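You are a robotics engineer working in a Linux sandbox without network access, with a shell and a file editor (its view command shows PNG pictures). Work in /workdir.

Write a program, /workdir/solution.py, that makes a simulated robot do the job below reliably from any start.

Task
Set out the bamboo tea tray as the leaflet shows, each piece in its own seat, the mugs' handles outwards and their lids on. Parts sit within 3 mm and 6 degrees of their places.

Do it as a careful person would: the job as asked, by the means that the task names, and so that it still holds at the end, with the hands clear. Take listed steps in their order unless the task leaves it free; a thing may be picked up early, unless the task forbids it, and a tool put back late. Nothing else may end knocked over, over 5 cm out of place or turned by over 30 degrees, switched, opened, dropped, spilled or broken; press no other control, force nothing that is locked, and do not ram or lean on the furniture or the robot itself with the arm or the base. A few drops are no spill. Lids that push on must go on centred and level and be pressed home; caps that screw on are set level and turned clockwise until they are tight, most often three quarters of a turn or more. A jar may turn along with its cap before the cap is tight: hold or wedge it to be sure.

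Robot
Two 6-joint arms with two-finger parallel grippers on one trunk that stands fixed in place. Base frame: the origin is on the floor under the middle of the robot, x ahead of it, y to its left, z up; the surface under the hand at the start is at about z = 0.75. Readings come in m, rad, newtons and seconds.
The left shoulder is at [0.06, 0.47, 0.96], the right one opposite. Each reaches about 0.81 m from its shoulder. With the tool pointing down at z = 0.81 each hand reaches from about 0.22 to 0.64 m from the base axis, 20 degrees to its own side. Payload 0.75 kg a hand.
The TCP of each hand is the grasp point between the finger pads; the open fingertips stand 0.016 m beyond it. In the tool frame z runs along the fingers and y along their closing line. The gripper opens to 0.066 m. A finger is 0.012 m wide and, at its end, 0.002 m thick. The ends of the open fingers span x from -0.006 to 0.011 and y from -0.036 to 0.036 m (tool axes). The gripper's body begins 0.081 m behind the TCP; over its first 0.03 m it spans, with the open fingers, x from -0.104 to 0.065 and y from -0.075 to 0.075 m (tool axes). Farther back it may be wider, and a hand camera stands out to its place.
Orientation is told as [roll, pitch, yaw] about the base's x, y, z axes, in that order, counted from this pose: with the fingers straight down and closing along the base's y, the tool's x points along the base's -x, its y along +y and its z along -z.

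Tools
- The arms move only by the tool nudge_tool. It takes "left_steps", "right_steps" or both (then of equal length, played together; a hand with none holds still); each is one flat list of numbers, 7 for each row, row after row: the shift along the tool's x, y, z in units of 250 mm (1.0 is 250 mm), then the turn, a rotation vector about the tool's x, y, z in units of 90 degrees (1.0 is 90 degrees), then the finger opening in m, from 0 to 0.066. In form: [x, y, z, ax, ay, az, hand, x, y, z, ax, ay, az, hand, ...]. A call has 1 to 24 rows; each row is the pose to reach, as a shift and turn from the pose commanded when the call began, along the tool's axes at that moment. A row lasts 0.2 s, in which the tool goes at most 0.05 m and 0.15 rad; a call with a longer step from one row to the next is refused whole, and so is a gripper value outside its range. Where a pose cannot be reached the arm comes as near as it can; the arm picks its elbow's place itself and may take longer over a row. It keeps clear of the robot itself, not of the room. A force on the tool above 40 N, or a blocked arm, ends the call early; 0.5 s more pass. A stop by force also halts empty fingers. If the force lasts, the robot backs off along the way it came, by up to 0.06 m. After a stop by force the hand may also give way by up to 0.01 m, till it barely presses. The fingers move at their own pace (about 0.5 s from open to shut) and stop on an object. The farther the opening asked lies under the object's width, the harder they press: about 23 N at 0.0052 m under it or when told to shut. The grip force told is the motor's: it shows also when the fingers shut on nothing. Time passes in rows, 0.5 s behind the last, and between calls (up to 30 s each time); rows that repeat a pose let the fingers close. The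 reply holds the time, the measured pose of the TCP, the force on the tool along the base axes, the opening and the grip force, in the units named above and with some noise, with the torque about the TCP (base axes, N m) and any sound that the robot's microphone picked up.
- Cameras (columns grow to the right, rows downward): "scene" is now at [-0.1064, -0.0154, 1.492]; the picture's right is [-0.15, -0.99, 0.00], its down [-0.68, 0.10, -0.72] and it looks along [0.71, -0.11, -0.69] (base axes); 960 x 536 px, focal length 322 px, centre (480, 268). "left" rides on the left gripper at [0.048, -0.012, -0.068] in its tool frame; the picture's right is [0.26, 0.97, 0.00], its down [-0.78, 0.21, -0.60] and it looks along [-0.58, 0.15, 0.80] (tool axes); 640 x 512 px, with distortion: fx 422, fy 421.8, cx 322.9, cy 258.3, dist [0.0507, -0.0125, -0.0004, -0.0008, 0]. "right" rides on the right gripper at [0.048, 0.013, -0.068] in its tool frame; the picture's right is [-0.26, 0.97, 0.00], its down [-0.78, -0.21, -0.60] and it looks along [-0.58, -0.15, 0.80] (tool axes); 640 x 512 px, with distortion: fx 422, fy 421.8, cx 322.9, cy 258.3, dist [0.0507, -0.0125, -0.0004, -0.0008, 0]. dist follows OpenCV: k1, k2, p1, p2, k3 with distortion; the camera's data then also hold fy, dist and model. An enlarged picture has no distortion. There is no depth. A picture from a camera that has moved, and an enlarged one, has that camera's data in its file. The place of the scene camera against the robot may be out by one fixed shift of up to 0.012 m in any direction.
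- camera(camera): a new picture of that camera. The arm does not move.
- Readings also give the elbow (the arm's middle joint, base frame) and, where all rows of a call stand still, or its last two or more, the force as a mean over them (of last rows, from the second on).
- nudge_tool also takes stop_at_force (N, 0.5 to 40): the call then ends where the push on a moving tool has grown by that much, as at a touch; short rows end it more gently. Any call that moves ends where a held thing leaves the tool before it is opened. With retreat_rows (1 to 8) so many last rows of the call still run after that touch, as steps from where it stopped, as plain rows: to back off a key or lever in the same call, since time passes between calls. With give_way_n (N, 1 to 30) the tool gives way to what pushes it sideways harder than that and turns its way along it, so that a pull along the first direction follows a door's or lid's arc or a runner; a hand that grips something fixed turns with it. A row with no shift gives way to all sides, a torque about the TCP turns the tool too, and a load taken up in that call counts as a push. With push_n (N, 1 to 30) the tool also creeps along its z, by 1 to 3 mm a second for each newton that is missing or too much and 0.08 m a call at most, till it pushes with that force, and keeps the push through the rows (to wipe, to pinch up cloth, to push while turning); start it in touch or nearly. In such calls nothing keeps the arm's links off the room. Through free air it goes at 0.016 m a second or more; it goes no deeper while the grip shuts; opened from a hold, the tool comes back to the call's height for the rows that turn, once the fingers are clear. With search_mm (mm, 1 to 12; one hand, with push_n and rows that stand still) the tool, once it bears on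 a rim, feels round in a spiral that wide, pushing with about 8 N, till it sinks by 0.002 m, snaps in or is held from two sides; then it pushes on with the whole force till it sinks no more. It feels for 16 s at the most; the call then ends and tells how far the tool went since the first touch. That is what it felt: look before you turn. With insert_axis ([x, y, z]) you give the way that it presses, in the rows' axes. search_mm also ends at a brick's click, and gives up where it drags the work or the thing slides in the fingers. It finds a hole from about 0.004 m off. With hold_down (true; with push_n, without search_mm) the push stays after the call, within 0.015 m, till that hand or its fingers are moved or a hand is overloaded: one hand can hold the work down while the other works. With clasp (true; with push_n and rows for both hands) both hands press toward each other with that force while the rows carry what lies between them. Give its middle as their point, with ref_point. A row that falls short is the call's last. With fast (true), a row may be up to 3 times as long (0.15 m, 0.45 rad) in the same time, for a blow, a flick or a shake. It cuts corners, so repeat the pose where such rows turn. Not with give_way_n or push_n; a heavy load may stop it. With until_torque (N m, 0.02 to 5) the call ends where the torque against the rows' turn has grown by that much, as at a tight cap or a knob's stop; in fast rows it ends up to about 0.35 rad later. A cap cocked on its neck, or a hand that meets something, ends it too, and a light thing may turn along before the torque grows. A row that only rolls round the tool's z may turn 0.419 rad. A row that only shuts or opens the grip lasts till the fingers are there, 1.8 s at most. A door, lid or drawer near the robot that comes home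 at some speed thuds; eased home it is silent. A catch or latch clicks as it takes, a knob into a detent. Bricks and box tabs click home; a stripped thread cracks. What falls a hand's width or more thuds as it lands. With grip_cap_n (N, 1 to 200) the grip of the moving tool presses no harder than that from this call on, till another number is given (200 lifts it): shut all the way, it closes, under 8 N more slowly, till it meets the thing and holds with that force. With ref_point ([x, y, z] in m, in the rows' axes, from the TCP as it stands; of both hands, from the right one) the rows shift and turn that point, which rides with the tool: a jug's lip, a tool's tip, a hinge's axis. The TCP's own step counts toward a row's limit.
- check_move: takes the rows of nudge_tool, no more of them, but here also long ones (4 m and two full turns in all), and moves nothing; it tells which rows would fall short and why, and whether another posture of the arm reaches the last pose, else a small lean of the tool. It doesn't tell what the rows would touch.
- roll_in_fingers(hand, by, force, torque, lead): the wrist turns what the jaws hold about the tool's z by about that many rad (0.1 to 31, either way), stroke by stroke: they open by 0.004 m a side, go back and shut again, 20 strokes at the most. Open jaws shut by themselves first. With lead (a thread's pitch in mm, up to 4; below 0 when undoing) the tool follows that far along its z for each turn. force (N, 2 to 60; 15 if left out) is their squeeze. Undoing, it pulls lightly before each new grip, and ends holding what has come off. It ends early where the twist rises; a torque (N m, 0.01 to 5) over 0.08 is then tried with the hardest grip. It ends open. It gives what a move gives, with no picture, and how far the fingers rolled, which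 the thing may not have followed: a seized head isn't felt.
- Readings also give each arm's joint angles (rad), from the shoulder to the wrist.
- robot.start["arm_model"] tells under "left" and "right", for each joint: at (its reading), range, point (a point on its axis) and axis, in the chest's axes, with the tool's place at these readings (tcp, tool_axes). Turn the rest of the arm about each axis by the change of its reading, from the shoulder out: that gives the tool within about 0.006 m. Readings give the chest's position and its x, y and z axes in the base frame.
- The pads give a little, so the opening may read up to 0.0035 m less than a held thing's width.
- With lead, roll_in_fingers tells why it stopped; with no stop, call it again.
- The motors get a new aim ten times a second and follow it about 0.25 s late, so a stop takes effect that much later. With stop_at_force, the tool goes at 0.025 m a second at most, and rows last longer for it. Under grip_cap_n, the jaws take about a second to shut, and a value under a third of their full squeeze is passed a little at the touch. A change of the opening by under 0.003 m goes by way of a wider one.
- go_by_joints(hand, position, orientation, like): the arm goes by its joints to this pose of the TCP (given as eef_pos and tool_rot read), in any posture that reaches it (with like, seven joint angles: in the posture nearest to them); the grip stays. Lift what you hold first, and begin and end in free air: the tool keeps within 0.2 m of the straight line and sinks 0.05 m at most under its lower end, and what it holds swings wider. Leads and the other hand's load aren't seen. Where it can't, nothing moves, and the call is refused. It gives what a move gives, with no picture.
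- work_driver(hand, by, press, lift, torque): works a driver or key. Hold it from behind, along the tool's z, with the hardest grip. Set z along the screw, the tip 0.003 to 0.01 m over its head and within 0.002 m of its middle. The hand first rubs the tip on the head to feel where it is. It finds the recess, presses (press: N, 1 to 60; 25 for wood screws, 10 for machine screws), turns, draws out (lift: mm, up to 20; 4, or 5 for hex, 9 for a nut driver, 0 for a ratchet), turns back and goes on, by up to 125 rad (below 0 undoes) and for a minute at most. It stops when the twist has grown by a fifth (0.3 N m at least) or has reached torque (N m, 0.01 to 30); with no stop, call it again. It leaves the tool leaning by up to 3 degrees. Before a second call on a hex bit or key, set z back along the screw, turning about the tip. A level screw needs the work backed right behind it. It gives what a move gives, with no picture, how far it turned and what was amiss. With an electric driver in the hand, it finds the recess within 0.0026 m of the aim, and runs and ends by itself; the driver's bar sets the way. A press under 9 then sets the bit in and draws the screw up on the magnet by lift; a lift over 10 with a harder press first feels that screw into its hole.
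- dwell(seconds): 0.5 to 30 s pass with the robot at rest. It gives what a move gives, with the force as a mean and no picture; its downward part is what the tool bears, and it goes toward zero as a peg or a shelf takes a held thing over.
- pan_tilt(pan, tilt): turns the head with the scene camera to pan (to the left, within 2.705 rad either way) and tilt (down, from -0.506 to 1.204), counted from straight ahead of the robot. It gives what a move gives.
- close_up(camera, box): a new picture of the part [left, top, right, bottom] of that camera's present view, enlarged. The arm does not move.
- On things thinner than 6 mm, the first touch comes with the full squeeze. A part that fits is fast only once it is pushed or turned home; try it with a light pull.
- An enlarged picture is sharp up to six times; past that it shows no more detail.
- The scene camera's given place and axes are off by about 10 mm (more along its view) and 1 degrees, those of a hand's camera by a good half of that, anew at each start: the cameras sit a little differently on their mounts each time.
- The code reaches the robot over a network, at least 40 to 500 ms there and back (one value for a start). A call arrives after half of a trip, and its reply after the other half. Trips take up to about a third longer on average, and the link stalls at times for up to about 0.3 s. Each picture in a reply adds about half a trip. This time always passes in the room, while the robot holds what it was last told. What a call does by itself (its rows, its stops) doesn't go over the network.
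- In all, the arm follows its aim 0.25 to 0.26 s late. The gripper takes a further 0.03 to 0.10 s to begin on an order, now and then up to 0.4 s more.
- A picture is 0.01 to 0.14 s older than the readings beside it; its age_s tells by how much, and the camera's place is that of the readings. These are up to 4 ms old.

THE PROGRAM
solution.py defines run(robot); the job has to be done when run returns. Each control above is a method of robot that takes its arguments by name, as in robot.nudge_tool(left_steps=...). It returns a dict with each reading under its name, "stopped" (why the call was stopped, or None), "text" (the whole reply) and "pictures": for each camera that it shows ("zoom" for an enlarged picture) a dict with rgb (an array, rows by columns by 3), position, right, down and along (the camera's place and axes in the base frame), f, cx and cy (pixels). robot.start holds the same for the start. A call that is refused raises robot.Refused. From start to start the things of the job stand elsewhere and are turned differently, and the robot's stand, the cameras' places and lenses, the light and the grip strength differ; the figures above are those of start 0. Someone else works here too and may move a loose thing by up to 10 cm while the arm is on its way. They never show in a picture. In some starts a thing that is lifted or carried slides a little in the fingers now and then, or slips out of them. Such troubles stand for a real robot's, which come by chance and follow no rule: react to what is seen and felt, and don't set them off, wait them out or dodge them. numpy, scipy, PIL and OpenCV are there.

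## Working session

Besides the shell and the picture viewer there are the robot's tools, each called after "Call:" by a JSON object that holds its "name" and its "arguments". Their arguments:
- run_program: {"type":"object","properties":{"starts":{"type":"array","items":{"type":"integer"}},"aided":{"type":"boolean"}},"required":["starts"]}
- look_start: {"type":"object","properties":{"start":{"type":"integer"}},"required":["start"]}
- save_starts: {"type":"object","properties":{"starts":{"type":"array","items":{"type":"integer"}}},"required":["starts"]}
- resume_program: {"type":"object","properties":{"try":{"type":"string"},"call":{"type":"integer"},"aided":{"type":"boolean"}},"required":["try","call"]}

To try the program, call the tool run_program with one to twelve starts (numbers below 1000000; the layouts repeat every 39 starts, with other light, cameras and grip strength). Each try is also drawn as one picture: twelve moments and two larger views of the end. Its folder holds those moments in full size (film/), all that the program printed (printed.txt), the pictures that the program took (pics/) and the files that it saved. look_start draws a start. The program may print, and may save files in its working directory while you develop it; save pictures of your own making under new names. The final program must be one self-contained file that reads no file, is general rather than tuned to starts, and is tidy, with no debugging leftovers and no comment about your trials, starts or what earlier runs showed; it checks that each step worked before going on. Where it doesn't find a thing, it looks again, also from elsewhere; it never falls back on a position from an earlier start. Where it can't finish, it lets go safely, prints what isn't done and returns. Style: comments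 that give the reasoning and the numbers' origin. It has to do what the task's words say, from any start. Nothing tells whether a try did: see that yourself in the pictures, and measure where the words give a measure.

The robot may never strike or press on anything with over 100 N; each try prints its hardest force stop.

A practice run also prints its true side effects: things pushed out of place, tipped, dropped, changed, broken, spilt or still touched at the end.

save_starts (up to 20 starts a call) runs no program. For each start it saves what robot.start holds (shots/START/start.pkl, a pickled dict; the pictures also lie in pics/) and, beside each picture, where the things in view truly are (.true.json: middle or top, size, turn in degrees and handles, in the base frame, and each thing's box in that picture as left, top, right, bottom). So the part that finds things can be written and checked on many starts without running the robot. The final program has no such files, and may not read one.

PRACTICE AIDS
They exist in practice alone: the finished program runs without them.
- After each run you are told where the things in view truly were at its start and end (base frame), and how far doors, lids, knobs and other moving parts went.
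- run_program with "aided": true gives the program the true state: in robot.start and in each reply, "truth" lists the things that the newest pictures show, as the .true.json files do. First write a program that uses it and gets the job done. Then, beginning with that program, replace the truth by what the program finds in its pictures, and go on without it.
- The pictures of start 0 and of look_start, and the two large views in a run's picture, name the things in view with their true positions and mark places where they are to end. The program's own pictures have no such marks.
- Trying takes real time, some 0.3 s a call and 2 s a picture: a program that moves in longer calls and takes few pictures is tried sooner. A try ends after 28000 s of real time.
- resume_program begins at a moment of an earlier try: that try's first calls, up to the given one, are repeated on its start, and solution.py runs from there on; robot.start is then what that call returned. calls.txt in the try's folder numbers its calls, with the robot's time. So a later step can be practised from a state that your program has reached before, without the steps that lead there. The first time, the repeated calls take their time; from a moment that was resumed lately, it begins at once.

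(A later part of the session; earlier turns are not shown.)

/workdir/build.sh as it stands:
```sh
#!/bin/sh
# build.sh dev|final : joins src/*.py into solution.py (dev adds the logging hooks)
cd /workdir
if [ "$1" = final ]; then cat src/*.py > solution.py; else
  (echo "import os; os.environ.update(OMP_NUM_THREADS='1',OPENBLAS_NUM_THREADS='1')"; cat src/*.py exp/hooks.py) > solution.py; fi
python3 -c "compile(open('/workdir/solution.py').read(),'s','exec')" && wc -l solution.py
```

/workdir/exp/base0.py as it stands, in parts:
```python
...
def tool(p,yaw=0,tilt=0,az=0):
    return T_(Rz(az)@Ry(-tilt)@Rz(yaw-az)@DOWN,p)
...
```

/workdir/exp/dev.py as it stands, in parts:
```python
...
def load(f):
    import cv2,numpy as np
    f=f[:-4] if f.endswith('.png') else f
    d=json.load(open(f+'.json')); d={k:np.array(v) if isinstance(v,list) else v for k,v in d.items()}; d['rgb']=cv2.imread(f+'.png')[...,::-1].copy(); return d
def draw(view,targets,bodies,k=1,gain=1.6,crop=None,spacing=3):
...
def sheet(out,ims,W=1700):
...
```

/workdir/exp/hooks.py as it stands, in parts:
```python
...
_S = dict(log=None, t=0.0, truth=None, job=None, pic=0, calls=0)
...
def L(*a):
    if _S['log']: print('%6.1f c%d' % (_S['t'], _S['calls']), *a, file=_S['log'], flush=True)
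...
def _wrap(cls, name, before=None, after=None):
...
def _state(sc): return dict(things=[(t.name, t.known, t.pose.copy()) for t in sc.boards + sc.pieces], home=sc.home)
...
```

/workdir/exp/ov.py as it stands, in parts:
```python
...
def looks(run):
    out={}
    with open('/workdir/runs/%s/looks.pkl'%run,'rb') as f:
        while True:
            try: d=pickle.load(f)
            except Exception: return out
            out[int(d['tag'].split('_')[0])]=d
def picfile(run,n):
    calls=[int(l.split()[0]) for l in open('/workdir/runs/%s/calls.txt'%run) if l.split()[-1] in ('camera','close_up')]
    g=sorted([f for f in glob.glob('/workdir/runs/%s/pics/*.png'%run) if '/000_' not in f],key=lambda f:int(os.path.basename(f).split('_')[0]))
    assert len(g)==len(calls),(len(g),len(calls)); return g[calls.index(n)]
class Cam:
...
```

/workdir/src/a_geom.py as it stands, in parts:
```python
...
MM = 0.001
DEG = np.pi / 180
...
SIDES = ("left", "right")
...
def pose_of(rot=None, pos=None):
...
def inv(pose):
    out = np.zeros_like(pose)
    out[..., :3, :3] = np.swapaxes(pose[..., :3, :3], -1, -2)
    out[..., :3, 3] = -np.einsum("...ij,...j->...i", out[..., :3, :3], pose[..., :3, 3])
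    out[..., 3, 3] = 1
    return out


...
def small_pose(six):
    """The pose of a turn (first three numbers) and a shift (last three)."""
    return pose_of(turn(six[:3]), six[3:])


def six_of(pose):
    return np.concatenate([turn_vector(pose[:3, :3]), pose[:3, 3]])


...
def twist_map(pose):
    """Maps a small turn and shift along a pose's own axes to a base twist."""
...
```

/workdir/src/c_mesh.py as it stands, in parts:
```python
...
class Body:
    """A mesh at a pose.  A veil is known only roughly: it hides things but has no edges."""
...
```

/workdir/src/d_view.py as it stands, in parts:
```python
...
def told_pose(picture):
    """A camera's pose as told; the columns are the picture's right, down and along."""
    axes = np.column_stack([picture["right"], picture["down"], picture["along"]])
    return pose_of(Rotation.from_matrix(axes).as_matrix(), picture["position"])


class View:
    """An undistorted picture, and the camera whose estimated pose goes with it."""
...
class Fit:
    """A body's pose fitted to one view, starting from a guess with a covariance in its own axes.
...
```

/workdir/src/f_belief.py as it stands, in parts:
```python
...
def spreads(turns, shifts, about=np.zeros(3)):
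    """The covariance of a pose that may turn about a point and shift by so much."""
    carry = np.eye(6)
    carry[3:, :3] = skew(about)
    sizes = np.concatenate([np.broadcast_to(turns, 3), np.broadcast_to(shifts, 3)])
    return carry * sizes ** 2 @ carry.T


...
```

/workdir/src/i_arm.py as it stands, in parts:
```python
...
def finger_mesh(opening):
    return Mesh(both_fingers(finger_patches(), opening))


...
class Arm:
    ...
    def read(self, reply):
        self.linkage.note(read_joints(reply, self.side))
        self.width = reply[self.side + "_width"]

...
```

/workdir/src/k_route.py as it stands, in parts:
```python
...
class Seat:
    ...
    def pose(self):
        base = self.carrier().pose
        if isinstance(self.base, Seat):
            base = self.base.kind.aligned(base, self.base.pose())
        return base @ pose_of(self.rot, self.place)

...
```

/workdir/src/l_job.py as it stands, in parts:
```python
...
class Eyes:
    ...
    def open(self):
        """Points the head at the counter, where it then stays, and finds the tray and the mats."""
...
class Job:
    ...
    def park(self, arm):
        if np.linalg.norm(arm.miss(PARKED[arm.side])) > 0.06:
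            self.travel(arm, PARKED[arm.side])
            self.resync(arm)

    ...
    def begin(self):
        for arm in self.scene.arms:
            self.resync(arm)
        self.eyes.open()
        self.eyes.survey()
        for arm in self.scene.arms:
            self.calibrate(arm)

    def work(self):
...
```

```bash
cd /workdir && cat > exp/mode.py <<'EOF'
import os
class Stop(Exception): pass
def mode(robot):
    start = int(os.getcwd().split('start')[-1])
    job = Job(robot); job.begin()
    _pk.dump(dict(_state(job.scene)), open('calibrated.pkl','wb'))
    for a in job.scene.arms: L(a.side,'offsets',a.linkage.errors[0]/DEG,'give',a.linkage.errors[1]*1e3,'mount',six_of(inv(a.mount)@a.camera.local)*1e3)
    S = job.steps
    job.steps = {1: S, 2: [S[0][:1], S[1], S[2]], 3: [S[3][2:]] + S[4:], 6: [S[3][:2], S[0][1:]]}[start]
    def limit(*a):
        if _S['t'] > 520: raise Stop()
    _wrap(Job, 'next_route', before=limit)
    try: job.work()
    except Stop: pass
    for arm in job.scene.arms: job.park(arm)
EOF
./build.sh dev
```

```text
2656 solution.py
```

Call:
{"name": "run_program", "arguments": {"starts": [1,2,3,6], "aided": true}}

```text
start 1: the program ran to its end; ended at 538 s after 288 calls; force stops 0; side effects: none; picture: runs/009_start1/film.png
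truly, at the start (base frame, m): bamboo tea tray middle [0.44, -0.095, 0.77], turned -90.0 degrees; infuser mug middle [0.575, 0.363, 0.793], turned -44.0 degrees; tea infuser middle [0.345, 0.14, 0.79], turned 92.0 degrees; wooden mug lid middle [0.259, 0.05, 0.764], turned 169.0 degrees; tray spoon middle [0.303, 0.23, 0.765], turned -114.0 degrees; infuser mug middle [0.627, 0.135, 0.797], turned -107.0 degrees; tea infuser middle [0.475, 0.165, 0.79], turned -13.0 degrees; wooden mug lid middle [0.251, 0.318, 0.769], turned 175.0 degrees; tray spoon middle [0.507, 0.232, 0.771], turned 88.0 degrees; tea organiser middle [0.54, -0.412, 0.778], turned -90.0 degrees; divider middle [0.385, -0.322, 0.784], turned -90.0 degrees; milk portion middle [0.385, -0.43, 0.771], turned -90.0 degrees; divider middle [0.385, -0.372, 0.784], turned -90.0 degrees; milk portion middle [0.307, -0.592, 0.763], turned 6.0 degrees; breakfast tea carton middle [0.465, -0.412, 0.79], turned -90.0 degrees; masala tea carton middle [0.465, -0.49, 0.79], turned -90.0 degrees
truly, at the end (base frame, m): bamboo tea tray middle [0.44, -0.095, 0.77], turned -90.0 degrees; infuser mug middle [0.575, 0.363, 0.793], turned -44.0 degrees; tea infuser middle [0.345, 0.14, 0.79], turned 92.0 degrees; wooden mug lid middle [0.259, 0.05, 0.764], turned 169.0 degrees; tray spoon middle [0.303, 0.23, 0.765], turned -114.0 degrees; infuser mug middle [0.627, 0.135, 0.797], turned -107.0 degrees; tea infuser middle [0.475, 0.165, 0.79], turned -13.0 degrees; wooden mug lid middle [0.251, 0.318, 0.769], turned 175.0 degrees; tray spoon middle [0.507, 0.232, 0.771], turned 88.0 degrees; tea organiser middle [0.516, -0.098, 0.776], turned 90.0 degrees; divider middle [0.385, -0.32, 0.784], turned -90.0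 degrees; milk portion middle [0.385, -0.429, 0.771], turned -90.0 degrees; divider middle [0.385, -0.371, 0.784], turned -90.0 degrees; milk portion middle [0.307, -0.592, 0.763], turned 6.0 degrees; breakfast tea carton middle [0.465, -0.411, 0.79], turned -90.0 degrees; masala tea carton middle [0.465, -0.489, 0.79], turned -90.0 degrees

start 2: the program ran to its end; ended at 556 s after 276 calls; force stops 0; side effects: none; picture: runs/009_start2/film.png
truly, at the start (base frame, m): bamboo tea tray middle [0.44, -0.045, 0.77], turned -90.0 degrees; infuser mug middle [0.552, 0.428, 0.793], turned -165.0 degrees; tea infuser middle [0.436, 0.192, 0.79], turned 170.0 degrees; wooden mug lid middle [0.274, 0.374, 0.772], turned 15.0 degrees; tray spoon middle [0.355, 0.272, 0.771], turned -90.0 degrees; infuser mug middle [0.548, 0.192, 0.801], turned 90.0 degrees; tea infuser middle [0.419, 0.434, 0.782], turned -5.0 degrees; wooden mug lid middle [0.325, 0.196, 0.772], turned -90.0 degrees; tray spoon middle [0.548, 0.339, 0.764], turned 98.0 degrees; tea organiser middle [0.54, -0.362, 0.778], turned -90.0 degrees; divider middle [0.385, -0.272, 0.784], turned -90.0 degrees; milk portion middle [0.238, -0.105, 0.763], turned 81.0 degrees; divider middle [0.385, -0.322, 0.784], turned -90.0 degrees; milk portion middle [0.294, -0.54, 0.763], turned -146.0 degrees; breakfast tea carton middle [0.465, -0.362, 0.79], turned -90.0 degrees; masala tea carton middle [0.465, -0.44, 0.79], turned -90.0 degrees
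truly, at the end (base frame, m): bamboo tea tray middle [0.44, -0.044, 0.77], turned -90.0 degrees; infuser mug middle [0.552, 0.428, 0.793], turned -165.0 degrees; tea infuser middle [0.436, 0.192, 0.79], turned 170.0 degrees; wooden mug lid middle [0.274, 0.374, 0.772], turned 15.0 degrees; tray spoon middle [0.355, 0.272, 0.771], turned -90.0 degrees; infuser mug middle [0.548, 0.192, 0.801], turned 90.0 degrees; tea infuser middle [0.419, 0.434, 0.782], turned -5.0 degrees; wooden mug lid middle [0.325, 0.196, 0.772], turned -90.0 degrees; tray spoon middle [0.548, 0.339, 0.764], turned 98.0 degrees; tea organiser middle [0.516, -0.047, 0.776], turned 90.0 degrees; divider middle [0.524, -0.011, 0.798], turned -9.0 degrees; milk portion middle [0.238, -0.105, 0.763], turned 81.0 degrees; divider middle [0.513, -0.093, 0.798], turned 147.0 degrees; milk portion middle [0.294, -0.54, 0.763], turned -146.0 degrees; breakfast tea carton middle [0.465, -0.362, 0.79], turned -90.0 degrees; masala tea carton middle [0.465, -0.44, 0.79], turned -90.0 degrees

start 3: the program ran to its end; ended at 489 s after 266 calls; force stops 0; side effects: none; picture: runs/009_start3/film.png
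truly, at the start (base frame, m): bamboo tea tray middle [0.49, -0.095, 0.77], turned -90.0 degrees; infuser mug middle [0.621, 0.321, 0.801], turned 75.0 degrees; tea infuser middle [0.484, 0.404, 0.782], turned 86.0 degrees; wooden mug lid middle [0.3, 0.329, 0.769], turned 13.0 degrees; tray spoon middle [0.305, 0.065, 0.756], turned -159.0 degrees; infuser mug middle [0.596, 0.146, 0.801], turned 0.0 degrees; tea infuser middle [0.358, 0.184, 0.79], turned 79.0 degrees; wooden mug lid middle [0.405, 0.286, 0.772], turned -68.0 degrees; tray spoon middle [0.5, 0.26, 0.768], turned -176.0 degrees; tea organiser middle [0.59, -0.412, 0.778], turned -90.0 degrees; divider middle [0.435, -0.322, 0.784], turned -90.0 degrees; milk portion middle [0.341, -0.592, 0.763], turned -120.0 degrees; divider middle [0.435, -0.372, 0.784], turned -90.0 degrees; milk portion middle [0.435, -0.5, 0.771], turned -90.0 degrees; breakfast tea carton middle [0.666, -0.185, 0.782], turned 56.0 degrees; masala tea carton middle [0.515, -0.49, 0.79], turned -90.0 degrees
truly, at the end (base frame, m): bamboo tea tray middle [0.49, -0.095, 0.77], turned -90.0 degrees; infuser mug middle [0.621, 0.321, 0.801], turned 75.0 degrees; tea infuser middle [0.484, 0.404, 0.782], turned 86.0 degrees; wooden mug lid middle [0.3, 0.329, 0.769], turned 13.0 degrees; tray spoon middle [0.305, 0.065, 0.756], turned -159.0 degrees; infuser mug middle [0.428, 0.017, 0.801], turned 90.0 degrees; tea infuser middle [0.358, 0.184, 0.79], turned 79.0 degrees; wooden mug lid middle [0.405, 0.286, 0.772], turned -68.0 degrees; tray spoon middle [0.5, 0.26, 0.768], turned -176.0 degrees; tea organiser middle [0.59, -0.412, 0.778], turned -90.0 degrees; divider middle [0.435, -0.322, 0.784], turned -90.0 degrees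; milk portion middle [0.341, -0.592, 0.763], turned -120.0 degrees; divider middle [0.435, -0.372, 0.784], turned -90.0 degrees; milk portion middle [0.435, -0.5, 0.771], turned -90.0 degrees; breakfast tea carton middle [0.666, -0.185, 0.782], turned 56.0 degrees; masala tea carton middle [0.515, -0.49, 0.79], turned -90.0 degrees

start 6: the program ran to its end; ended at 557 s after 247 calls; force stops 0; side effects: none; picture: runs/009_start6/film.png
truly, at the start (base frame, m): bamboo tea tray middle [0.49, 0.105, 0.77], turned -90.0 degrees; infuser mug middle [0.549, 0.452, 0.801], turned -97.0 degrees; tea infuser middle [0.556, 0.584, 0.782], turned -179.0 degrees; wooden mug lid middle [0.322, 0.502, 0.772], turned -128.0 degrees; tray spoon middle [0.465, 0.539, 0.761], turned -173.0 degrees; infuser mug middle [0.596, 0.346, 0.801], turned 0.0 degrees; tea infuser middle [0.477, 0.346, 0.79], turned -90.0 degrees; wooden mug lid middle [0.316, 0.16, 0.764], turned -7.0 degrees; tray spoon middle [0.681, 0.362, 0.756], turned -175.0 degrees; tea organiser middle [0.59, -0.212, 0.778], turned -90.0 degrees; divider middle [0.435, -0.122, 0.784], turned -90.0 degrees; milk portion middle [0.325, -0.395, 0.763], turned -94.0 degrees; divider middle [0.435, -0.172, 0.784], turned -90.0 degrees; milk portion middle [0.435, -0.3, 0.771], turned -90.0 degrees; breakfast tea carton middle [0.515, -0.212, 0.79], turned -90.0 degrees; masala tea carton middle [0.515, -0.29, 0.79], turned -90.0 degrees
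truly, at the end (base frame, m): bamboo tea tray middle [0.49, 0.105, 0.77], turned -90.0 degrees; infuser mug middle [0.549, 0.452, 0.801], turned -97.0 degrees; tea infuser middle [0.556, 0.584, 0.782], turned -179.0 degrees; wooden mug lid middle [0.322, 0.502, 0.772], turned -128.0 degrees; tray spoon middle [0.44, 0.13, 0.767], turned -90.0 degrees; infuser mug middle [0.596, 0.346, 0.801], turned 0.0 degrees; tea infuser middle [0.477, 0.346, 0.79], turned -90.0 degrees; wooden mug lid middle [0.316, 0.16, 0.764], turned -7.0 degrees; tray spoon middle [0.681, 0.362, 0.756], turned -175.0 degrees; tea organiser middle [0.59, -0.212, 0.778], turned -90.0 degrees; divider middle [0.435, -0.122, 0.784], turned -90.0 degrees; milk portion middle [0.325, -0.395, 0.763], turned -94.0 degrees; divider middle [0.435, -0.172, 0.784], turned -90.0 degrees; milk portion middle [0.435, -0.3, 0.771], turned -90.0 degrees; breakfast tea carton middle [0.515, -0.212, 0.79], turned -90.0 degrees; masala tea carton middle [0.515, -0.29, 0.79], turned -90.0 degrees
```

```bash
cd /workdir && sed -n '/offsets/,$p' runs/009_start1/log.txt | cut -c1-175 | head -110
```

```text
  62.2 c32 left offsets [ 0.3  0.2 -0.3  0.2  2.   2.7] give [ 0.  -0.5 -0.6  0.9  0.6  0.1] mount [-10.2   7.5   1.1  -1.3   3.9   5.1]
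  62.2 c32 right offsets [-0.2 -1.1 -0.   1.   0.3 -1.7] give [ 0.   1.7 -2.4  5.   1.4  0.3] mount [  4.5   8.2 -15.7   1.8  -1.6 -18.2]
  62.2 c32 plan cpu 0.3 
  62.2 c32 CARRY organiser [ 539.9 -411.8  777.5] seat [75. -3.  6.] right cost 0.2 w42 pad[ 0.   0.3 26.2] lean 10>10 seat drop 0
  62.2 c32  pick
  67.3 c33    move r pace 30.0 miss [-0.1  1.3 -0.9] dq [ 2.5  2.  -0.4  0.4 -1.1  0.3] F [-3.5 -0.7 -1. ] w 51.9
  67.3 c34   see 34_right org:0.89 rigmat:0.83 redcar:0.91 tra:0.81
  67.3 c34  check organiser True  est-true [ 0.2  0.4 -0.5] tilt 0/0
  69.7 c35    move r pace 10.0 miss [0.3 0.2 0. ] dq [-0.9 -1.   1.5  2.6 -3.4 -3. ] F [ 4.1  0.  -1.1] w 51.9
  69.7 c36   see 36_right org:0.80 rigmat:0.75 redcar:0.98 tra:0.87
  72.4 c37    move r pace 3.8 miss [ 0.4 -1.4 -0.3] dq [-3.2  0.3  0.6  0.4 -2.4 -6.4] F [-0.6  0.2 -2. ] w 51.9
  74.0 c38    move r pace 10.0 miss [ 1.3 -0.5  1.1] dq [-0.6  0.2 -4.5 -2.3  2.4  3.6] F [-4.4 -0.9 -2.5] w 51.9
  75.5 c39    move r pace 10.0 miss [ 0.2  0.4 -0.2] dq [-0.2  0.7 -0.9  2.3 -0.4 -2.1] F [ 1.   0.4 -0.8] w 51.9
  76.7 c40    fingers r asked 0.0 read 41.2
  79.1 c41    move r pace 5.0 miss [-0.1  0.3 -0.4] dq [-0.2 -2.1  5.1  1.4 -7.  -0.8] F [ 4.7  1.7 -2.4] w 41.2
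  79.1 c41  put_down
  93.0 c44    move r pace 30.0 miss [ 0.8 -0.   1.3] dq [-0.8 -1.2 -1.9 -0.   0.7  4.1] F [-0.4 -0.2 -1.4] w 41.2
  93.0 c45   see 45_right tra:0.85 org:0.62
  93.0 c46   see 46_zoom tra:0.90 org:0.88 grecar:0.63 mug:0.92 lefmat:0.56 rigmat:0.79
  93.0 c46  check organiser True  inhand [ 0.9  0.7 -0.3  0.4 -2.5 -1.4] toseat [-0.7 -0.9 -0.4  3.6  0.4 30.3] est-true [ 0.   0.8 -0.7] tilt 1/0
  97.0 c47    move r pace 3.8 miss [-0.   0.3 -0.4] dq [ 1.   0.8 -0.5 -1.9 -0.9  2.7] F [ 0.8  0.6 -1.3] w 41.2
  97.0 c48   see 48_right tra:0.84 org:0.48!
  97.0 c49   see 49_zoom tra:0.90 org:0.80 grecar:0.69 mug:0.92 lefmat:0.56 rigmat:0.76 inf:0.92
  97.0 c49  check organiser True  inhand [ 0.8  0.7 -0.2  0.4 -2.5 -1.5] toseat [ 0.1  0.2  0.1  0.3  0.  13.6] est-true [-0.   1.2 -1.3] tilt 0/1
  99.7 c50    move r pace 10.0 miss [-0.9 -0.1 -1.4] dq [ 1.8  2.5 -1.  -3.6  2.7  4.2] F [ 5.2  3.2 -0.9] w 41.2
 101.2 c51    move r pace 10.0 miss [-0.1  0.  -0.9] dq [-0.   1.7 -0.1  0.6 -1.   0.6] F [-5.2 -3.3 -1.9] w 41.2
 103.7 c52    move r pace 2.5 miss [-1.2 -0.8 -5.3] dq [ 0.1  7.7  2.6  0.2 -3.3 -1.2] F [-2.5 -1.9  2. ] w 41.2
 103.7 c53   see 53_right tra:0.87 org:0.50!
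 103.7 c54   see 54_zoom tra:0.89 org:0.81 grecar:0.71 mug:0.91 lefmat:0.56 rigmat:0.78 inf:0.91
 103.7 c54  check organiser True  inhand [ 0.4  0.8 -0.1  0.2 -1.8 -1.2] toseat [-0.   0.2  0.2  0.3  1.1  8.8] est-true [-0.1  1.2 -1.1] tilt 0/0
 107.3 c55    move r pace 3.8 miss [-0.5  0.  -0.7] dq [ 0.5 -2.9  8.2  0.5 -7.3 -1.7] F [ 0.7  0.1 -1.2] w 41.2
 107.3 c56   see 56_right tra:0.85 org:0.61
 107.3 c57   see 57_zoom tra:0.90 org:0.77 grecar:0.68 mug:0.91 lefmat:0.56 rigmat:0.76 inf:0.93
 107.3 c57  check organiser True  inhand [ 0.3  0.3  0.4 -0.4  2.2  1.2] toseat [ 0.4 -0.1  0.4 -0.6  0.7 16.4] est-true [-2.5  0.5  1.7] tilt 0/0
 110.1 c58    move r pace 10.0 miss [-0.3 -1.5 -1.1] dq [-1.  -2.3  7.9 -2.  -3.9 -0.5] F [-4.5 -2.3 -1.6] w 41.2
 111.8 c59    move r pace 10.0 miss [-1.   0.   0.8] dq [ 0.6 -0.8 -1.6  1.   6.6 -1.6] F [ 0.6  0.4 -2.1] w 41.2
 113.3 c60    move r pace 10.0 miss [ 0.4 -1.2 -0.4] dq [-2.5 -0.5  2.5  1.4 -0.7 -5.5] F [-3.5 -2.  -1.2] w 41.2
 115.8 c61    move r pace 2.5 miss [-1.2 -1.9 -7.9] dq [-1.7 11.5  3.7  0.8 -4.8 -4.8] F [-1.4 -1.7  4.3] w 41.2
 115.8 c62   see 62_right tra:0.89 org:0.58
 115.8 c63   see 63_zoom tra:0.91 org:0.77 grecar:0.66 mug:0.93 lefmat:0.56 rigmat:0.80 inf:0.89
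 115.8 c63  check organiser True  inhand [ 0.4  0.5  0.6 -0.   2.3  0.8] toseat [ 0.2 -0.6 -0.   2.5  2.1 10.7] est-true [-2.7  1.1  1.1] tilt 1/0
 119.0 c64    move r pace 3.8 miss [1.  0.6 0.1] dq [-0.5  4.4 -8.7  0.8  3.3  3. ] F [-5.8 -4.  -1.7] w 41.2
 119.0 c65   see 65_right tra:0.61 org:0.64
 119.0 c66   see 66_zoom tra:0.88 org:0.69 grecar:0.67 mug:0.90 lefmat:0.55 rigmat:0.78 inf:0.97
 119.0 c66  check organiser True  inhand [0.3 0.4 0.5 0.  2.3 0.7] toseat [-0.2  0.1  0.2 -0.8 -0.5 13.5] est-true [-1.7  0.6  0.8] tilt 0/1
 121.7 c67    move r pace 10.0 miss [0.6 1.  1.3] dq [-0.1 -0.6 -2.5  2.5 -1.  -0.6] F [ 7.9  6.1 -0.7] w 41.2
 123.4 c68    move r pace 10.0 miss [ 0.2 -0.5  0.1] dq [-0.1 -0.5  0.3 -2.6  0.5 -0.2] F [-3.9 -2.8 -2.3] w 41.2
 124.8 c69    move r pace 10.0 miss [ 0.3 -0.3 -0.2] dq [-0.3 -0.7  1.8 -0.9 -2.2 -0.5] F [-3.1 -1.6 -1.4] w 41.2
 127.0 c70    move r pace 2.5 miss [-0.4 -0.9 -3.5] dq [ 0.1  2.9  5.9 -2.5 -7.1 -2.9] F [-10.8  -8.   -0.8] w 41.2
 127.0 c71   see 71_right tra:0.91 org:0.62
 127.0 c72   see 72_zoom tra:0.92 org:0.72 grecar:0.71 mug:0.93 lefmat:0.56 rigmat:0.75 inf:0.95
 127.0 c72  check organiser True  inhand [-0.2 -2.7  0.6  1.   2.2  0.6] toseat [ 3.2  0.6 -0.   0.3  2.3  6.9] est-true [-2.5  1.2  1.2] tilt 3/3
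 131.4 c73    move r pace 3.8 miss [ 0.8 -0.5 -1.2] dq [-1.6  4.2 -4.2  0.3  1.1 -1.1] F [-10.6  -8.   -1.6] w 41.2
 131.4 c74   see 74_right tra:0.67 org:0.63
 131.4 c75   see 75_zoom tra:0.90 org:0.77 grecar:0.71 mug:0.92 lefmat:0.56 rigmat:0.76 inf:0.93
 131.4 c75  check organiser True  inhand [-0.  -2.6  0.7  1.   2.2  0.5] toseat [-0.1 -0.1  0.1 -0.5  0.6 14.8] est-true [-2.6  0.6  1.2] tilt 0/0
 133.8 c76    move r pace 10.0 miss [ 0.9 -0.2 -0.7] dq [-1.3  3.7 -4.8  0.2  0.7 -0.3] F [ 1.8  1.7 -0.4] w 41.2
 135.4 c77    move r pace 10.0 miss [-0.6 -0.2 -0.8] dq [ 0.3 -0.2  3.1  0.2 -1.   0.8] F [ 8.2  5.9 -1.1] w 41.2
 136.9 c78    move r pace 10.0 miss [0.5 0.6 0.7] dq [ 0.3 -0.4 -1.3  0.3 -1.5  0.8] F [-9.7 -8.4 -2.1] w 41.2
 139.1 c79    move r pace 2.5 miss [0.1 0.3 2.7] dq [ 0.1 -5.3  1.6  1.   1.2 -1. ] F [8.4 6.6 1.1] w 41.2
 139.1 c80   see 80_right tra:0.87 org:0.62
 139.1 c81   see 81_zoom tra:0.92 org:0.73 grecar:0.76 mug:0.92 lefmat:0.55 rigmat:0.75 inf:0.94
 139.1 c81  check organiser True  inhand [-0.1 -2.9  0.7  1.   2.2  0.7] toseat [ 0.1  0.3 -0.1  0.2 -0.2  0.6] est-true [-2.8  0.7  1. ] tilt 0/0
 142.1 c82    move r pace 3.8 miss [-0.3  0.2 -0.8] dq [ 1.5  2.7 -2.7 -3.   1.6  1.6] F [8.5 6.3 0.5] w 41.2
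 143.2 c83    fingers r asked 52.0 read 52.2
 145.7 c84    move r pace 10.0 miss [ 0.6 -0.  -0.7] dq [ 0.1  2.  -1.9 -2.1 -1.2 -1.2] F [-9.6 -7.5 -2.6] w 52.2
 145.7 c85   see 85_right tra:0.86 org:0.66 rigmat:0.97
 145.7 c86   see 86_zoom tra:0.92 org:0.69 grecar:0.73 mug:0.92 lefmat:0.55 rigmat:0.78 inf:0.90
 145.7 c86  check organiser True  toseat [ 0.2 -0.1  0.1  0.4 -0.2  0.5] est-true [-2.9  0.6  1. ] tilt 0/0
 145.7 c86 plan cpu 1.2 
 145.7 c86 CARRY coffee stick [ 303.5 -387.3  800.8] seat [ 95. 108.  17.] right cost 0.5 w12 pad[ 0.   0.2 72.7] lean 30>30 seat drop 0
 145.7 c86  pick
 157.9 c88    move r pace 30.0 miss [-1.7 -0.4 -0.1] dq [ 1.  -4.9  7.7 -0.6 -3.7 -5.3] F [ 5.5  1.3 -0.3] w 22.5
 157.9 c89   see 89_right rigmat:0.67 sugsti:0.80 cofsti:0.54 sugsti:0.93 cofsti:0.89 div:0.88 mil:0.90 redcar:0.77
 157.9 c89  check coffee stick True  
 160.8 c90    move r pace 10.0 miss [-0.9 -0.6  0.2] dq [-0.9 -0.3  1.5 -0.5  2.7 -0.4] F [5.5 2.2 0.8] w 22.5
 160.8 c91   see 91_right rigmat:0.77 sugsti:0.88 cofsti:0.55 sugsti:0.85 cofsti:0.85 div:0.96 mil:0.80
 163.7 c92    move r pace 3.8 miss [-0.5 -0.5 -0.3] dq [-1.6 -0.3  2.3  0.8 -1.1 -2. ] F [ 3.2 -0.6  0. ] w 22.5
 164.9 c93    fingers r asked 0.0 read 10.8
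 168.0 c94    move r pace 5.0 miss [ 1.7 -0.1  0.8] dq [-1.2  0.6 -5.6 -1.3  2.3  1.4] F [ 1.2  0.6 -1.9] w 10.7
 168.0 c94  put_down
 178.0 c96    move r pace 30.0 miss [-1.4  1.3 -5.5] dq [ 2.  10.6 -4.3  2.8  1.1  2. ] F [-7.8 -7.4 -1.6] w 10.7
 178.0 c97   see 97_right tra:0.85 org:0.14! cofsti:0.58 lefmat:0.85 inf:0.65
 178.0 c98   see 98_zoom tra:0.83 org:0.77 lefmat:0.83 mug:0.95 spo:0.83 cofsti:0.80 inf:0.78 grecar:0.80
 178.0 c98  check coffee stick True  inhand [ 0.9  1.   0.5 -1.   2.5 -0.6] toseat [-1.4 -0.7 -0.   2.1 -3.2 51.7] 
 181.8 c99    move r pace 3.8 miss [-0.2 -1.2 -0.7] dq [-1.9 -1.3  3.7  2.8  1.9 -2.6] F [8.2 7.  1.6] w 10.7
 181.8 c100   see 100_right tra:0.81 cofsti:0.59 org:0.20! lefmat:0.98 inf:0.46!
 181.8 c101   see 101_zoom tra:0.82 org:0.76 lefmat:0.82 mug:0.95 spo:0.82 cofsti:0.76 inf:0.78 grecar:0.78 inf:0.97
 181.8 c101  check coffee stick True  inhand [ 0.9  1.1  0.5 -0.9  2.5 -0.7] toseat [-0.   0.   0.   0.2  0.4 27. ] 
 184.1 c102    move r pace 10.0 miss [ 0.3 -0.6  0.2] dq [-1.5 -0.  -0.8  1.8  2.2 -3. ] F [5.1 5.6 1.1] w 10.7
 185.5 c103    move r pace 10.0 miss [ 0.5 -0.7 -0. ] dq [-1.7  0.4 -1.1  1.7  2.2 -2.8] F [8.1 6.5 0.5] w 10.7
 186.9 c104    move r pace 10.0 miss [ 0.4 -0.6 -0.1] dq [-1.6  0.5 -1.1  1.8  2.2 -2.8] F [7.2 6.7 0.6] w 10.7
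 189.1 c105    move r pace 2.5 miss [-0.  -0.5 -1.1] dq [-1.   0.4  2.7  2.2 -1.5 -3.5] F [6.1 6.3 0.3] w 10.7
 189.1 c106   see 106_right tra:0.82 cofsti:0.54 org:0.34! lefmat:0.99 inf:0.33!
 189.1 c107   see 107_zoom tra:0.82 org:0.75 lefmat:0.83 mug:0.95 spo:0.83 inf:0.79 cofsti:0.75 grecar:0.79 inf:0.97
 189.1 c107  check coffee stick True  inhand [ 0.6  1.1  0.3 -0.7  2.5 -1. ] toseat [ 0.1  0.3 -0.   0.  -0.  16.9] 
 192.2 c108    move r pace 3.8 miss [-0.8 -0.8 -1.2] dq [ 0.1 -1.8  6.3 -0.6 -1.1  0.1] F [9.3 8.2 0.6] w 10.7
 193.9 c109    fingers r asked 22.0 read 21.8
 196.1 c110    move r pace 10.0 miss [0.7 0.4 5.1] dq [-0.5 -3.4 -9.3 -0.6  9.  -1.7] F [8.5 7.9 0.1] w 21.8
 196.1 c111   see 111_right tra:0.74 org:0.46! cofsti:0.50! lefmat:0.99 inf:0.48!
 196.1 c112   see 112_zoom tra:0.84 lefmat:0.81 org:0.78 mug:0.94 spo:0.84 inf:0.76 cofsti:0.54 grecar:0.76 inf:0.97
 196.1 c112  check coffee stick True  toseat [ 0.4  1.6 -0.  -0.4  0.7  0.1] 
 196.1 c112 plan cpu 0.5 
 196.1 c112 CARRY coffee stick [ 304.  -487.6  800.7] seat [ 95. 146.  17.] right cost 1.1 w12 pad[ 0.   0.2 72.8] lean 40>40 seat drop 0
 196.1 c112  pick
 208.8 c114    move r pace 30.0 miss [-0.9 -0.  -1.4] dq [ 0.4  5.3  1.1 -0.9 -0.2  0.7] F [ 1.   0.8 -0.6] w 21.8
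 208.8 c115   see 115_right rigmat:0.77 sugsti:0.87 cofsti:0.64 mil:0.84
 208.8 c115  check coffee stick True  
 211.8 c116    move r pace 10.0 miss [ 0.3  0.1 -0. ] dq [-0.1  2.7 -2.9  0.9  3.  -5.2] F [-1.8 -0.6 -0.9] w 21.8
 211.8 c117   see 117_right rigmat:0.76 sugsti:0.95 cofsti:0.61 mil:0.92
```

```bash
cd /workdir && grep -A1 "fingers 0" runs/009_start1/log.txt | grep -v "^--" | tail -10 | cut -c1-170; grep -h offsets runs/009_start{2,3,6}/log.txt; python3 exp/ov.py 009_start1 1 0 24 45 53 56 97 111
```

```text
  46.4 c24   fingers 0.70 [ 1.3 -5.1 17.6 -5.7 -3.8  2.7]
  46.4 c24   see 24_right tra:0.87 lefmat:0.80 rigmat:0.62 inf:0.32! mug:0.80
  50.6 c26   fingers 0.75 [ 0.  -1.9  2.4 -0.  -0.   0.1]
  50.6 c26   see 26_right tra:0.90 lefmat:0.82 spo:0.01! spo:0.63 inf:0.61 inf:0.42! mug:0.75 lid:0.01!
  54.1 c28   fingers 0.68 [ 1.9  0.4  1.7  0.1  0.1 -0. ]
  54.1 c28   see 28_right tra:0.88 rigmat:0.65 grecar:0.96 mug:0.44! org:0.96 div:0.70
  57.8 c30   fingers 0.70 [ 1.   0.1  0.9  0.1  0.1 -0. ]
  57.8 c30   see 30_right rigmat:0.80 org:0.93 tra:0.86 redcar:0.97 div:0.63 yelcar:0.90 div:0.77 cofsti:0.75 sugsti:0.80 mil:0.73
  62.2 c32   fingers 0.71 [ 1.9 -1.   0.8  0.1  0.1 -0. ]
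  62.2 c32   see 32_right rigmat:0.83 tra:0.80 org:0.82 cofsti:0.84 sugsti:0.93 cofsti:0.87 sugsti:0.61 redcar:0.93 div:0.89 div:0.86 mil:0.92 grecar:0.85 mil:0.97
  68.9 c31 left offsets [ 0.9 -0.5  0.2 -1.8 -0.7  2.7] give [0.  0.  2.7 0.8 0.3 0.2] mount [-10.3   1.8  -2.3   0.9   1.4  -5.9]
  68.9 c31 right offsets [ 0.3 -0.   0.   0.3  1.3 -1.8] give [ 0.   0.4 -4.3 -0.5 -0.1  0.1] mount [ 4.5  6.6 -7.8  3.4  3.4  3.4]
  75.0 c32 left offsets [-1.9  0.2 -0.4  4.3  1.5 -2.3] give [ 0.  -0.5 -1.7  3.1 -0.6  0. ] mount [ -4.2   8.    0.3   3.5  -2.9 -12.5]
  75.0 c32 right offsets [ 0.9 -0.6  0.6 -2.5 -0.7  3.2] give [ 0.   1.5 -1.1 -0.4 -1.2  0.1] mount [-14.5  -7.   11.5   3.2  -1.    0.1]
 107.9 c36 left offsets [-0.6  0.5 -0.1  0.8  0.3  0.2] give [ 0.  -0.1 -3.5 -0.7 -0.1  0.2] mount [-6.3 -2.  10.3  7.1 -2.5 -7.6]
 107.9 c36 right offsets [-1.  -0.4 -0.1  1.9 -0.7 -1.8] give [ 0.   0.4 -1.2  1.  -1.1  0.2] mount [-7.  -4.4  7.6  2.4  3.5  7.2]
```

View /workdir/tmp/a.png

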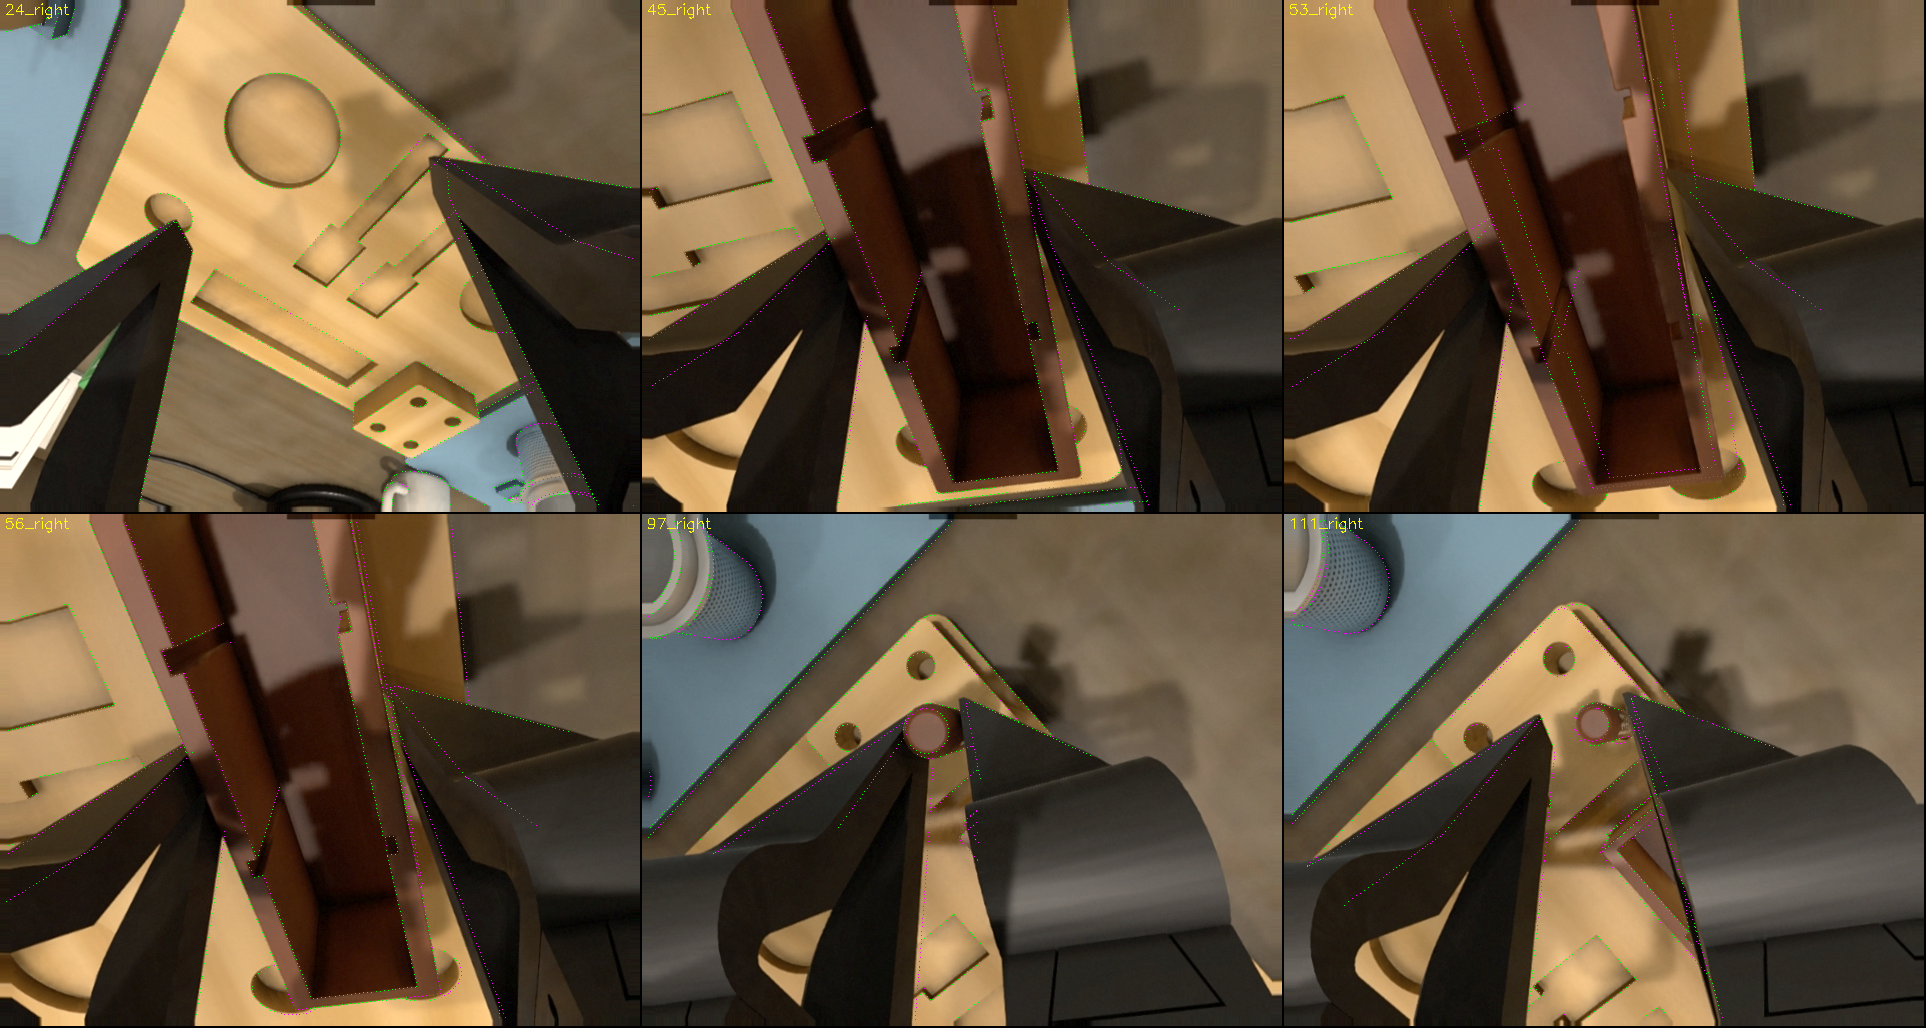

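```bash
cd /workdir && python3 exp/ov.py 009_start1 3 210x170 91 97 111 36 45 32; python3 - <<'EOF'
import json,glob
for r in ('009_start1','009_start2','009_start3','009_start6'):
    for s in ('left','right'):
        d=json.load(open('/workdir/runs/%s/pics/000_%s.json'%(r,s))); print(r,s,d['f'],d['cx'],d['cy'],d['dist'])
EOF
```

```text
009_start1 left 422.0 322.9 258.3 [0.0507, -0.0125, -0.0004, -0.0008, 0]
009_start1 right 422.0 322.9 258.3 [0.0507, -0.0125, -0.0004, -0.0008, 0]
009_start2 left 422.0 322.9 258.3 [0.0507, -0.0125, -0.0004, -0.0008, 0]
009_start2 right 422.0 322.9 258.3 [0.0507, -0.0125, -0.0004, -0.0008, 0]
009_start3 left 422.0 322.9 258.3 [0.0507, -0.0125, -0.0004, -0.0008, 0]
009_start3 right 422.0 322.9 258.3 [0.0507, -0.0125, -0.0004, -0.0008, 0]
009_start6 left 422.0 322.9 258.3 [0.0507, -0.0125, -0.0004, -0.0008, 0]
009_start6 right 422.0 322.9 258.3 [0.0507, -0.0125, -0.0004, -0.0008, 0]
```

View /workdir/tmp/a.png

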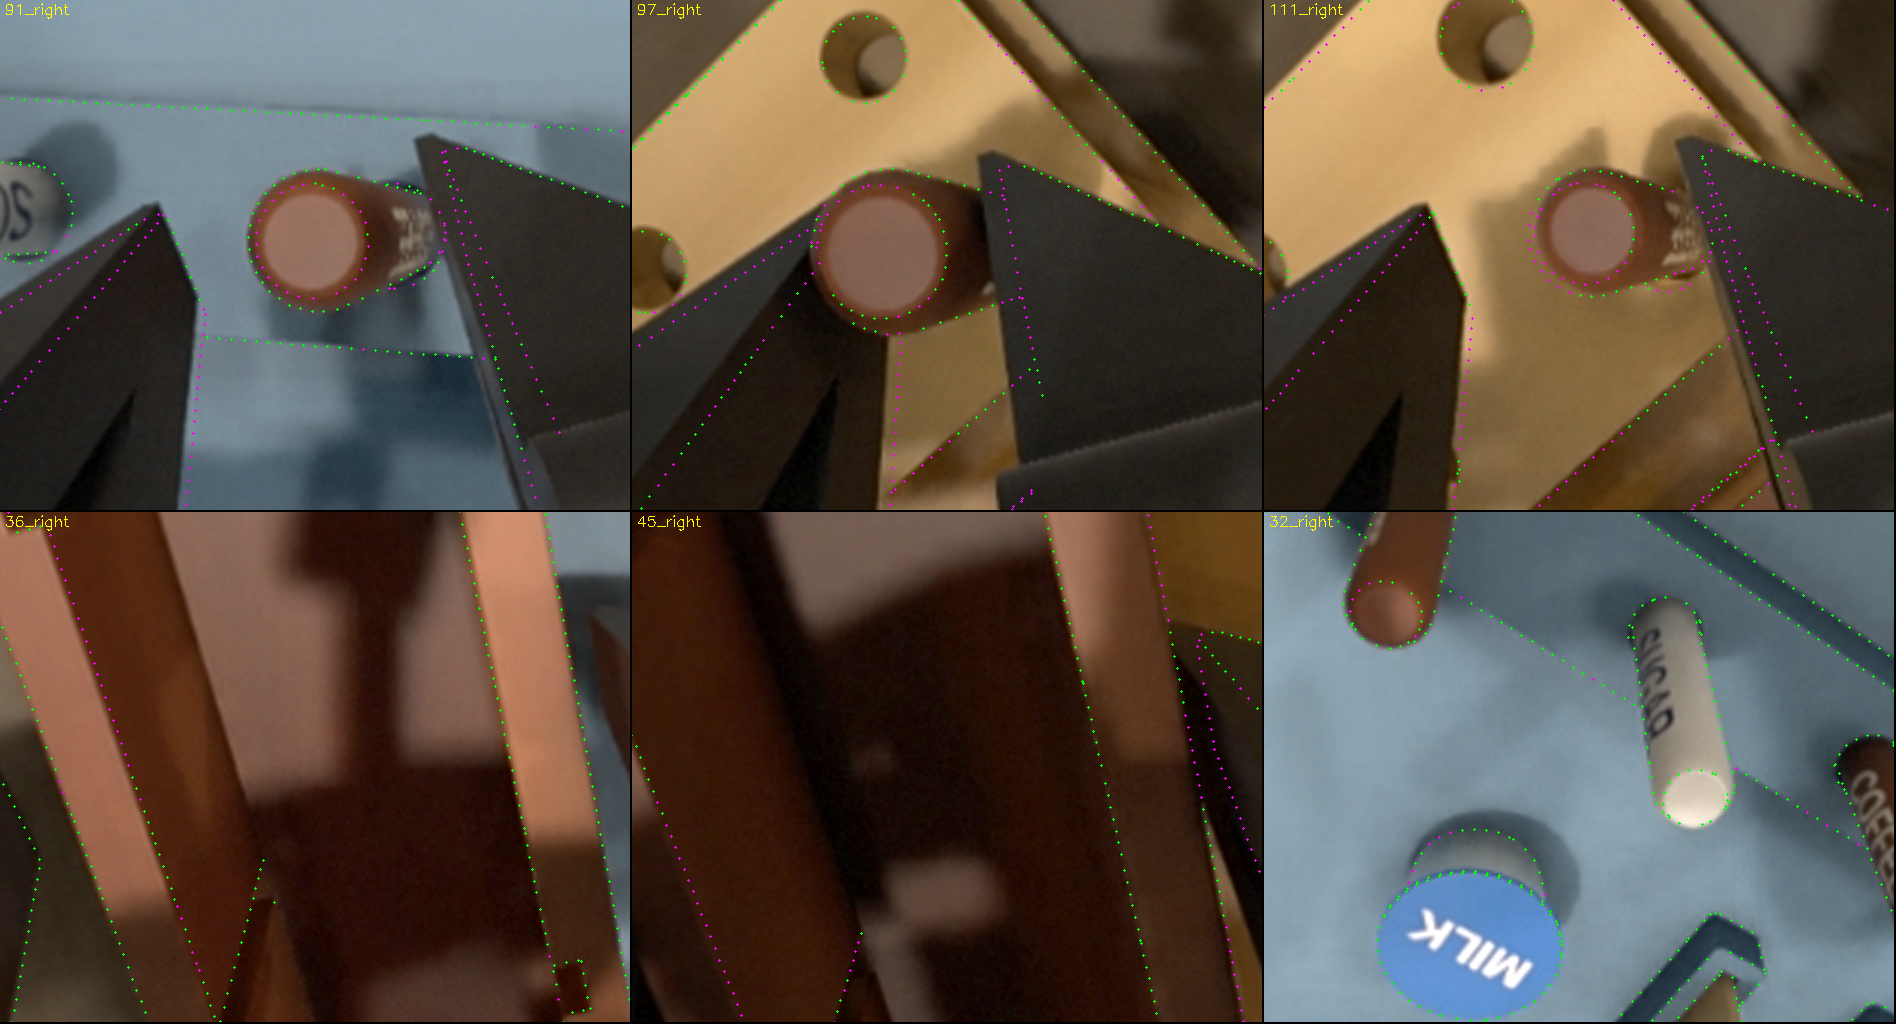

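```bash
cd /workdir && cat > exp/t_fing.py <<'EOF'
import sys; a=sys.argv; __name__='x'; exec(open('/workdir/exp/ov.py').read(),globals()); cv2.setNumThreads(1)
np.set_printoptions(precision=1,suppress=True,linewidth=200); rng=np.random.default_rng(0); ims=[]
CAM={'left':([0.048,-0.012,-0.068],[0.26,0.97,0],[-0.78,0.21,-0.6],[-0.58,0.15,0.8]),'right':([0.048,0.013,-0.068],[-0.26,0.97,0],[-0.78,-0.21,-0.6],[-0.58,-0.15,0.8])}
for run in a[1:]:
    L=looks(run)
    for side in SIDES:
        nominal=pose_of(Rotation.from_matrix(np.column_stack(CAM[side][1:])).as_matrix(),CAM[side][0])
        for n in [n for n,d in L.items() if side in d['tag']][1:2]:
            pic=load(picfile(run,n)); 
            v=View(pic,Cam(told_pose(pic))); tool=v.pose@inv(nominal); mesh=finger_mesh(0.066)
            link=twist_map(nominal); doubt=link@spreads(0.6*DEG,[3*MM,3*MM,3*MM])@link.T
            fits=[Fit(v,mesh,tool@nominal@small_pose(rng.normal(size=6)*[.012,.012,.012,.005,.005,.012])@inv(nominal),doubt,[]) for k in range(50)]
            fits.sort(key=lambda f:-f.support)
            print(run[-2:],side[0],n,np.array([100*f.support for f in fits[:30:2]]).astype(int),six_of(inv(nominal)@inv(fits[0].pose)@tool@nominal)*1e3)
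            b=Body(mesh,fits[0].pose); ims.append(draw(v,[b],[b],1)[100:400])
sheet('/workdir/tmp/a.png',ims,1930)
EOF
OMP_NUM_THREADS=1 python3 exp/t_fing.py 008_start{1,0,2}
```

```text
t1 l 13 [86 86 86 85 85 85 78 77 67 64 53 50 48 39 36] [-9.4 11.   5.3 -1.9  3.7  5. ]
t1 r 26 [71 71 70 62 61 61 60 57 56 54 51 45 44 43 43] [  9.5   7.7 -16.5   1.3  -1.1  -6.5]
t0 l 13 [78 74 73 72 71 71 70 70 70 69 68 67 61 60 56] [ 0.1  3.8  6.9  5.8 -3.  -6.9]
t0 r 25 [76 75 74 74 73 72 59 42 40 38 36 35 33 33 32] [-4.1 -9.8 11.1  7.6  1.2 14.3]
t2 l 13 [76 76 75 75 75 74 73 73 73 72 72 71 60 56 53] [-10.2   5.4   2.2   0.4   0.7  -6. ]
t2 r 25 [79 78 78 77 77 71 66 65 64 64 60 58 57 56 56] [  1.7   4.  -10.4   3.6   3.1   5.1]
```

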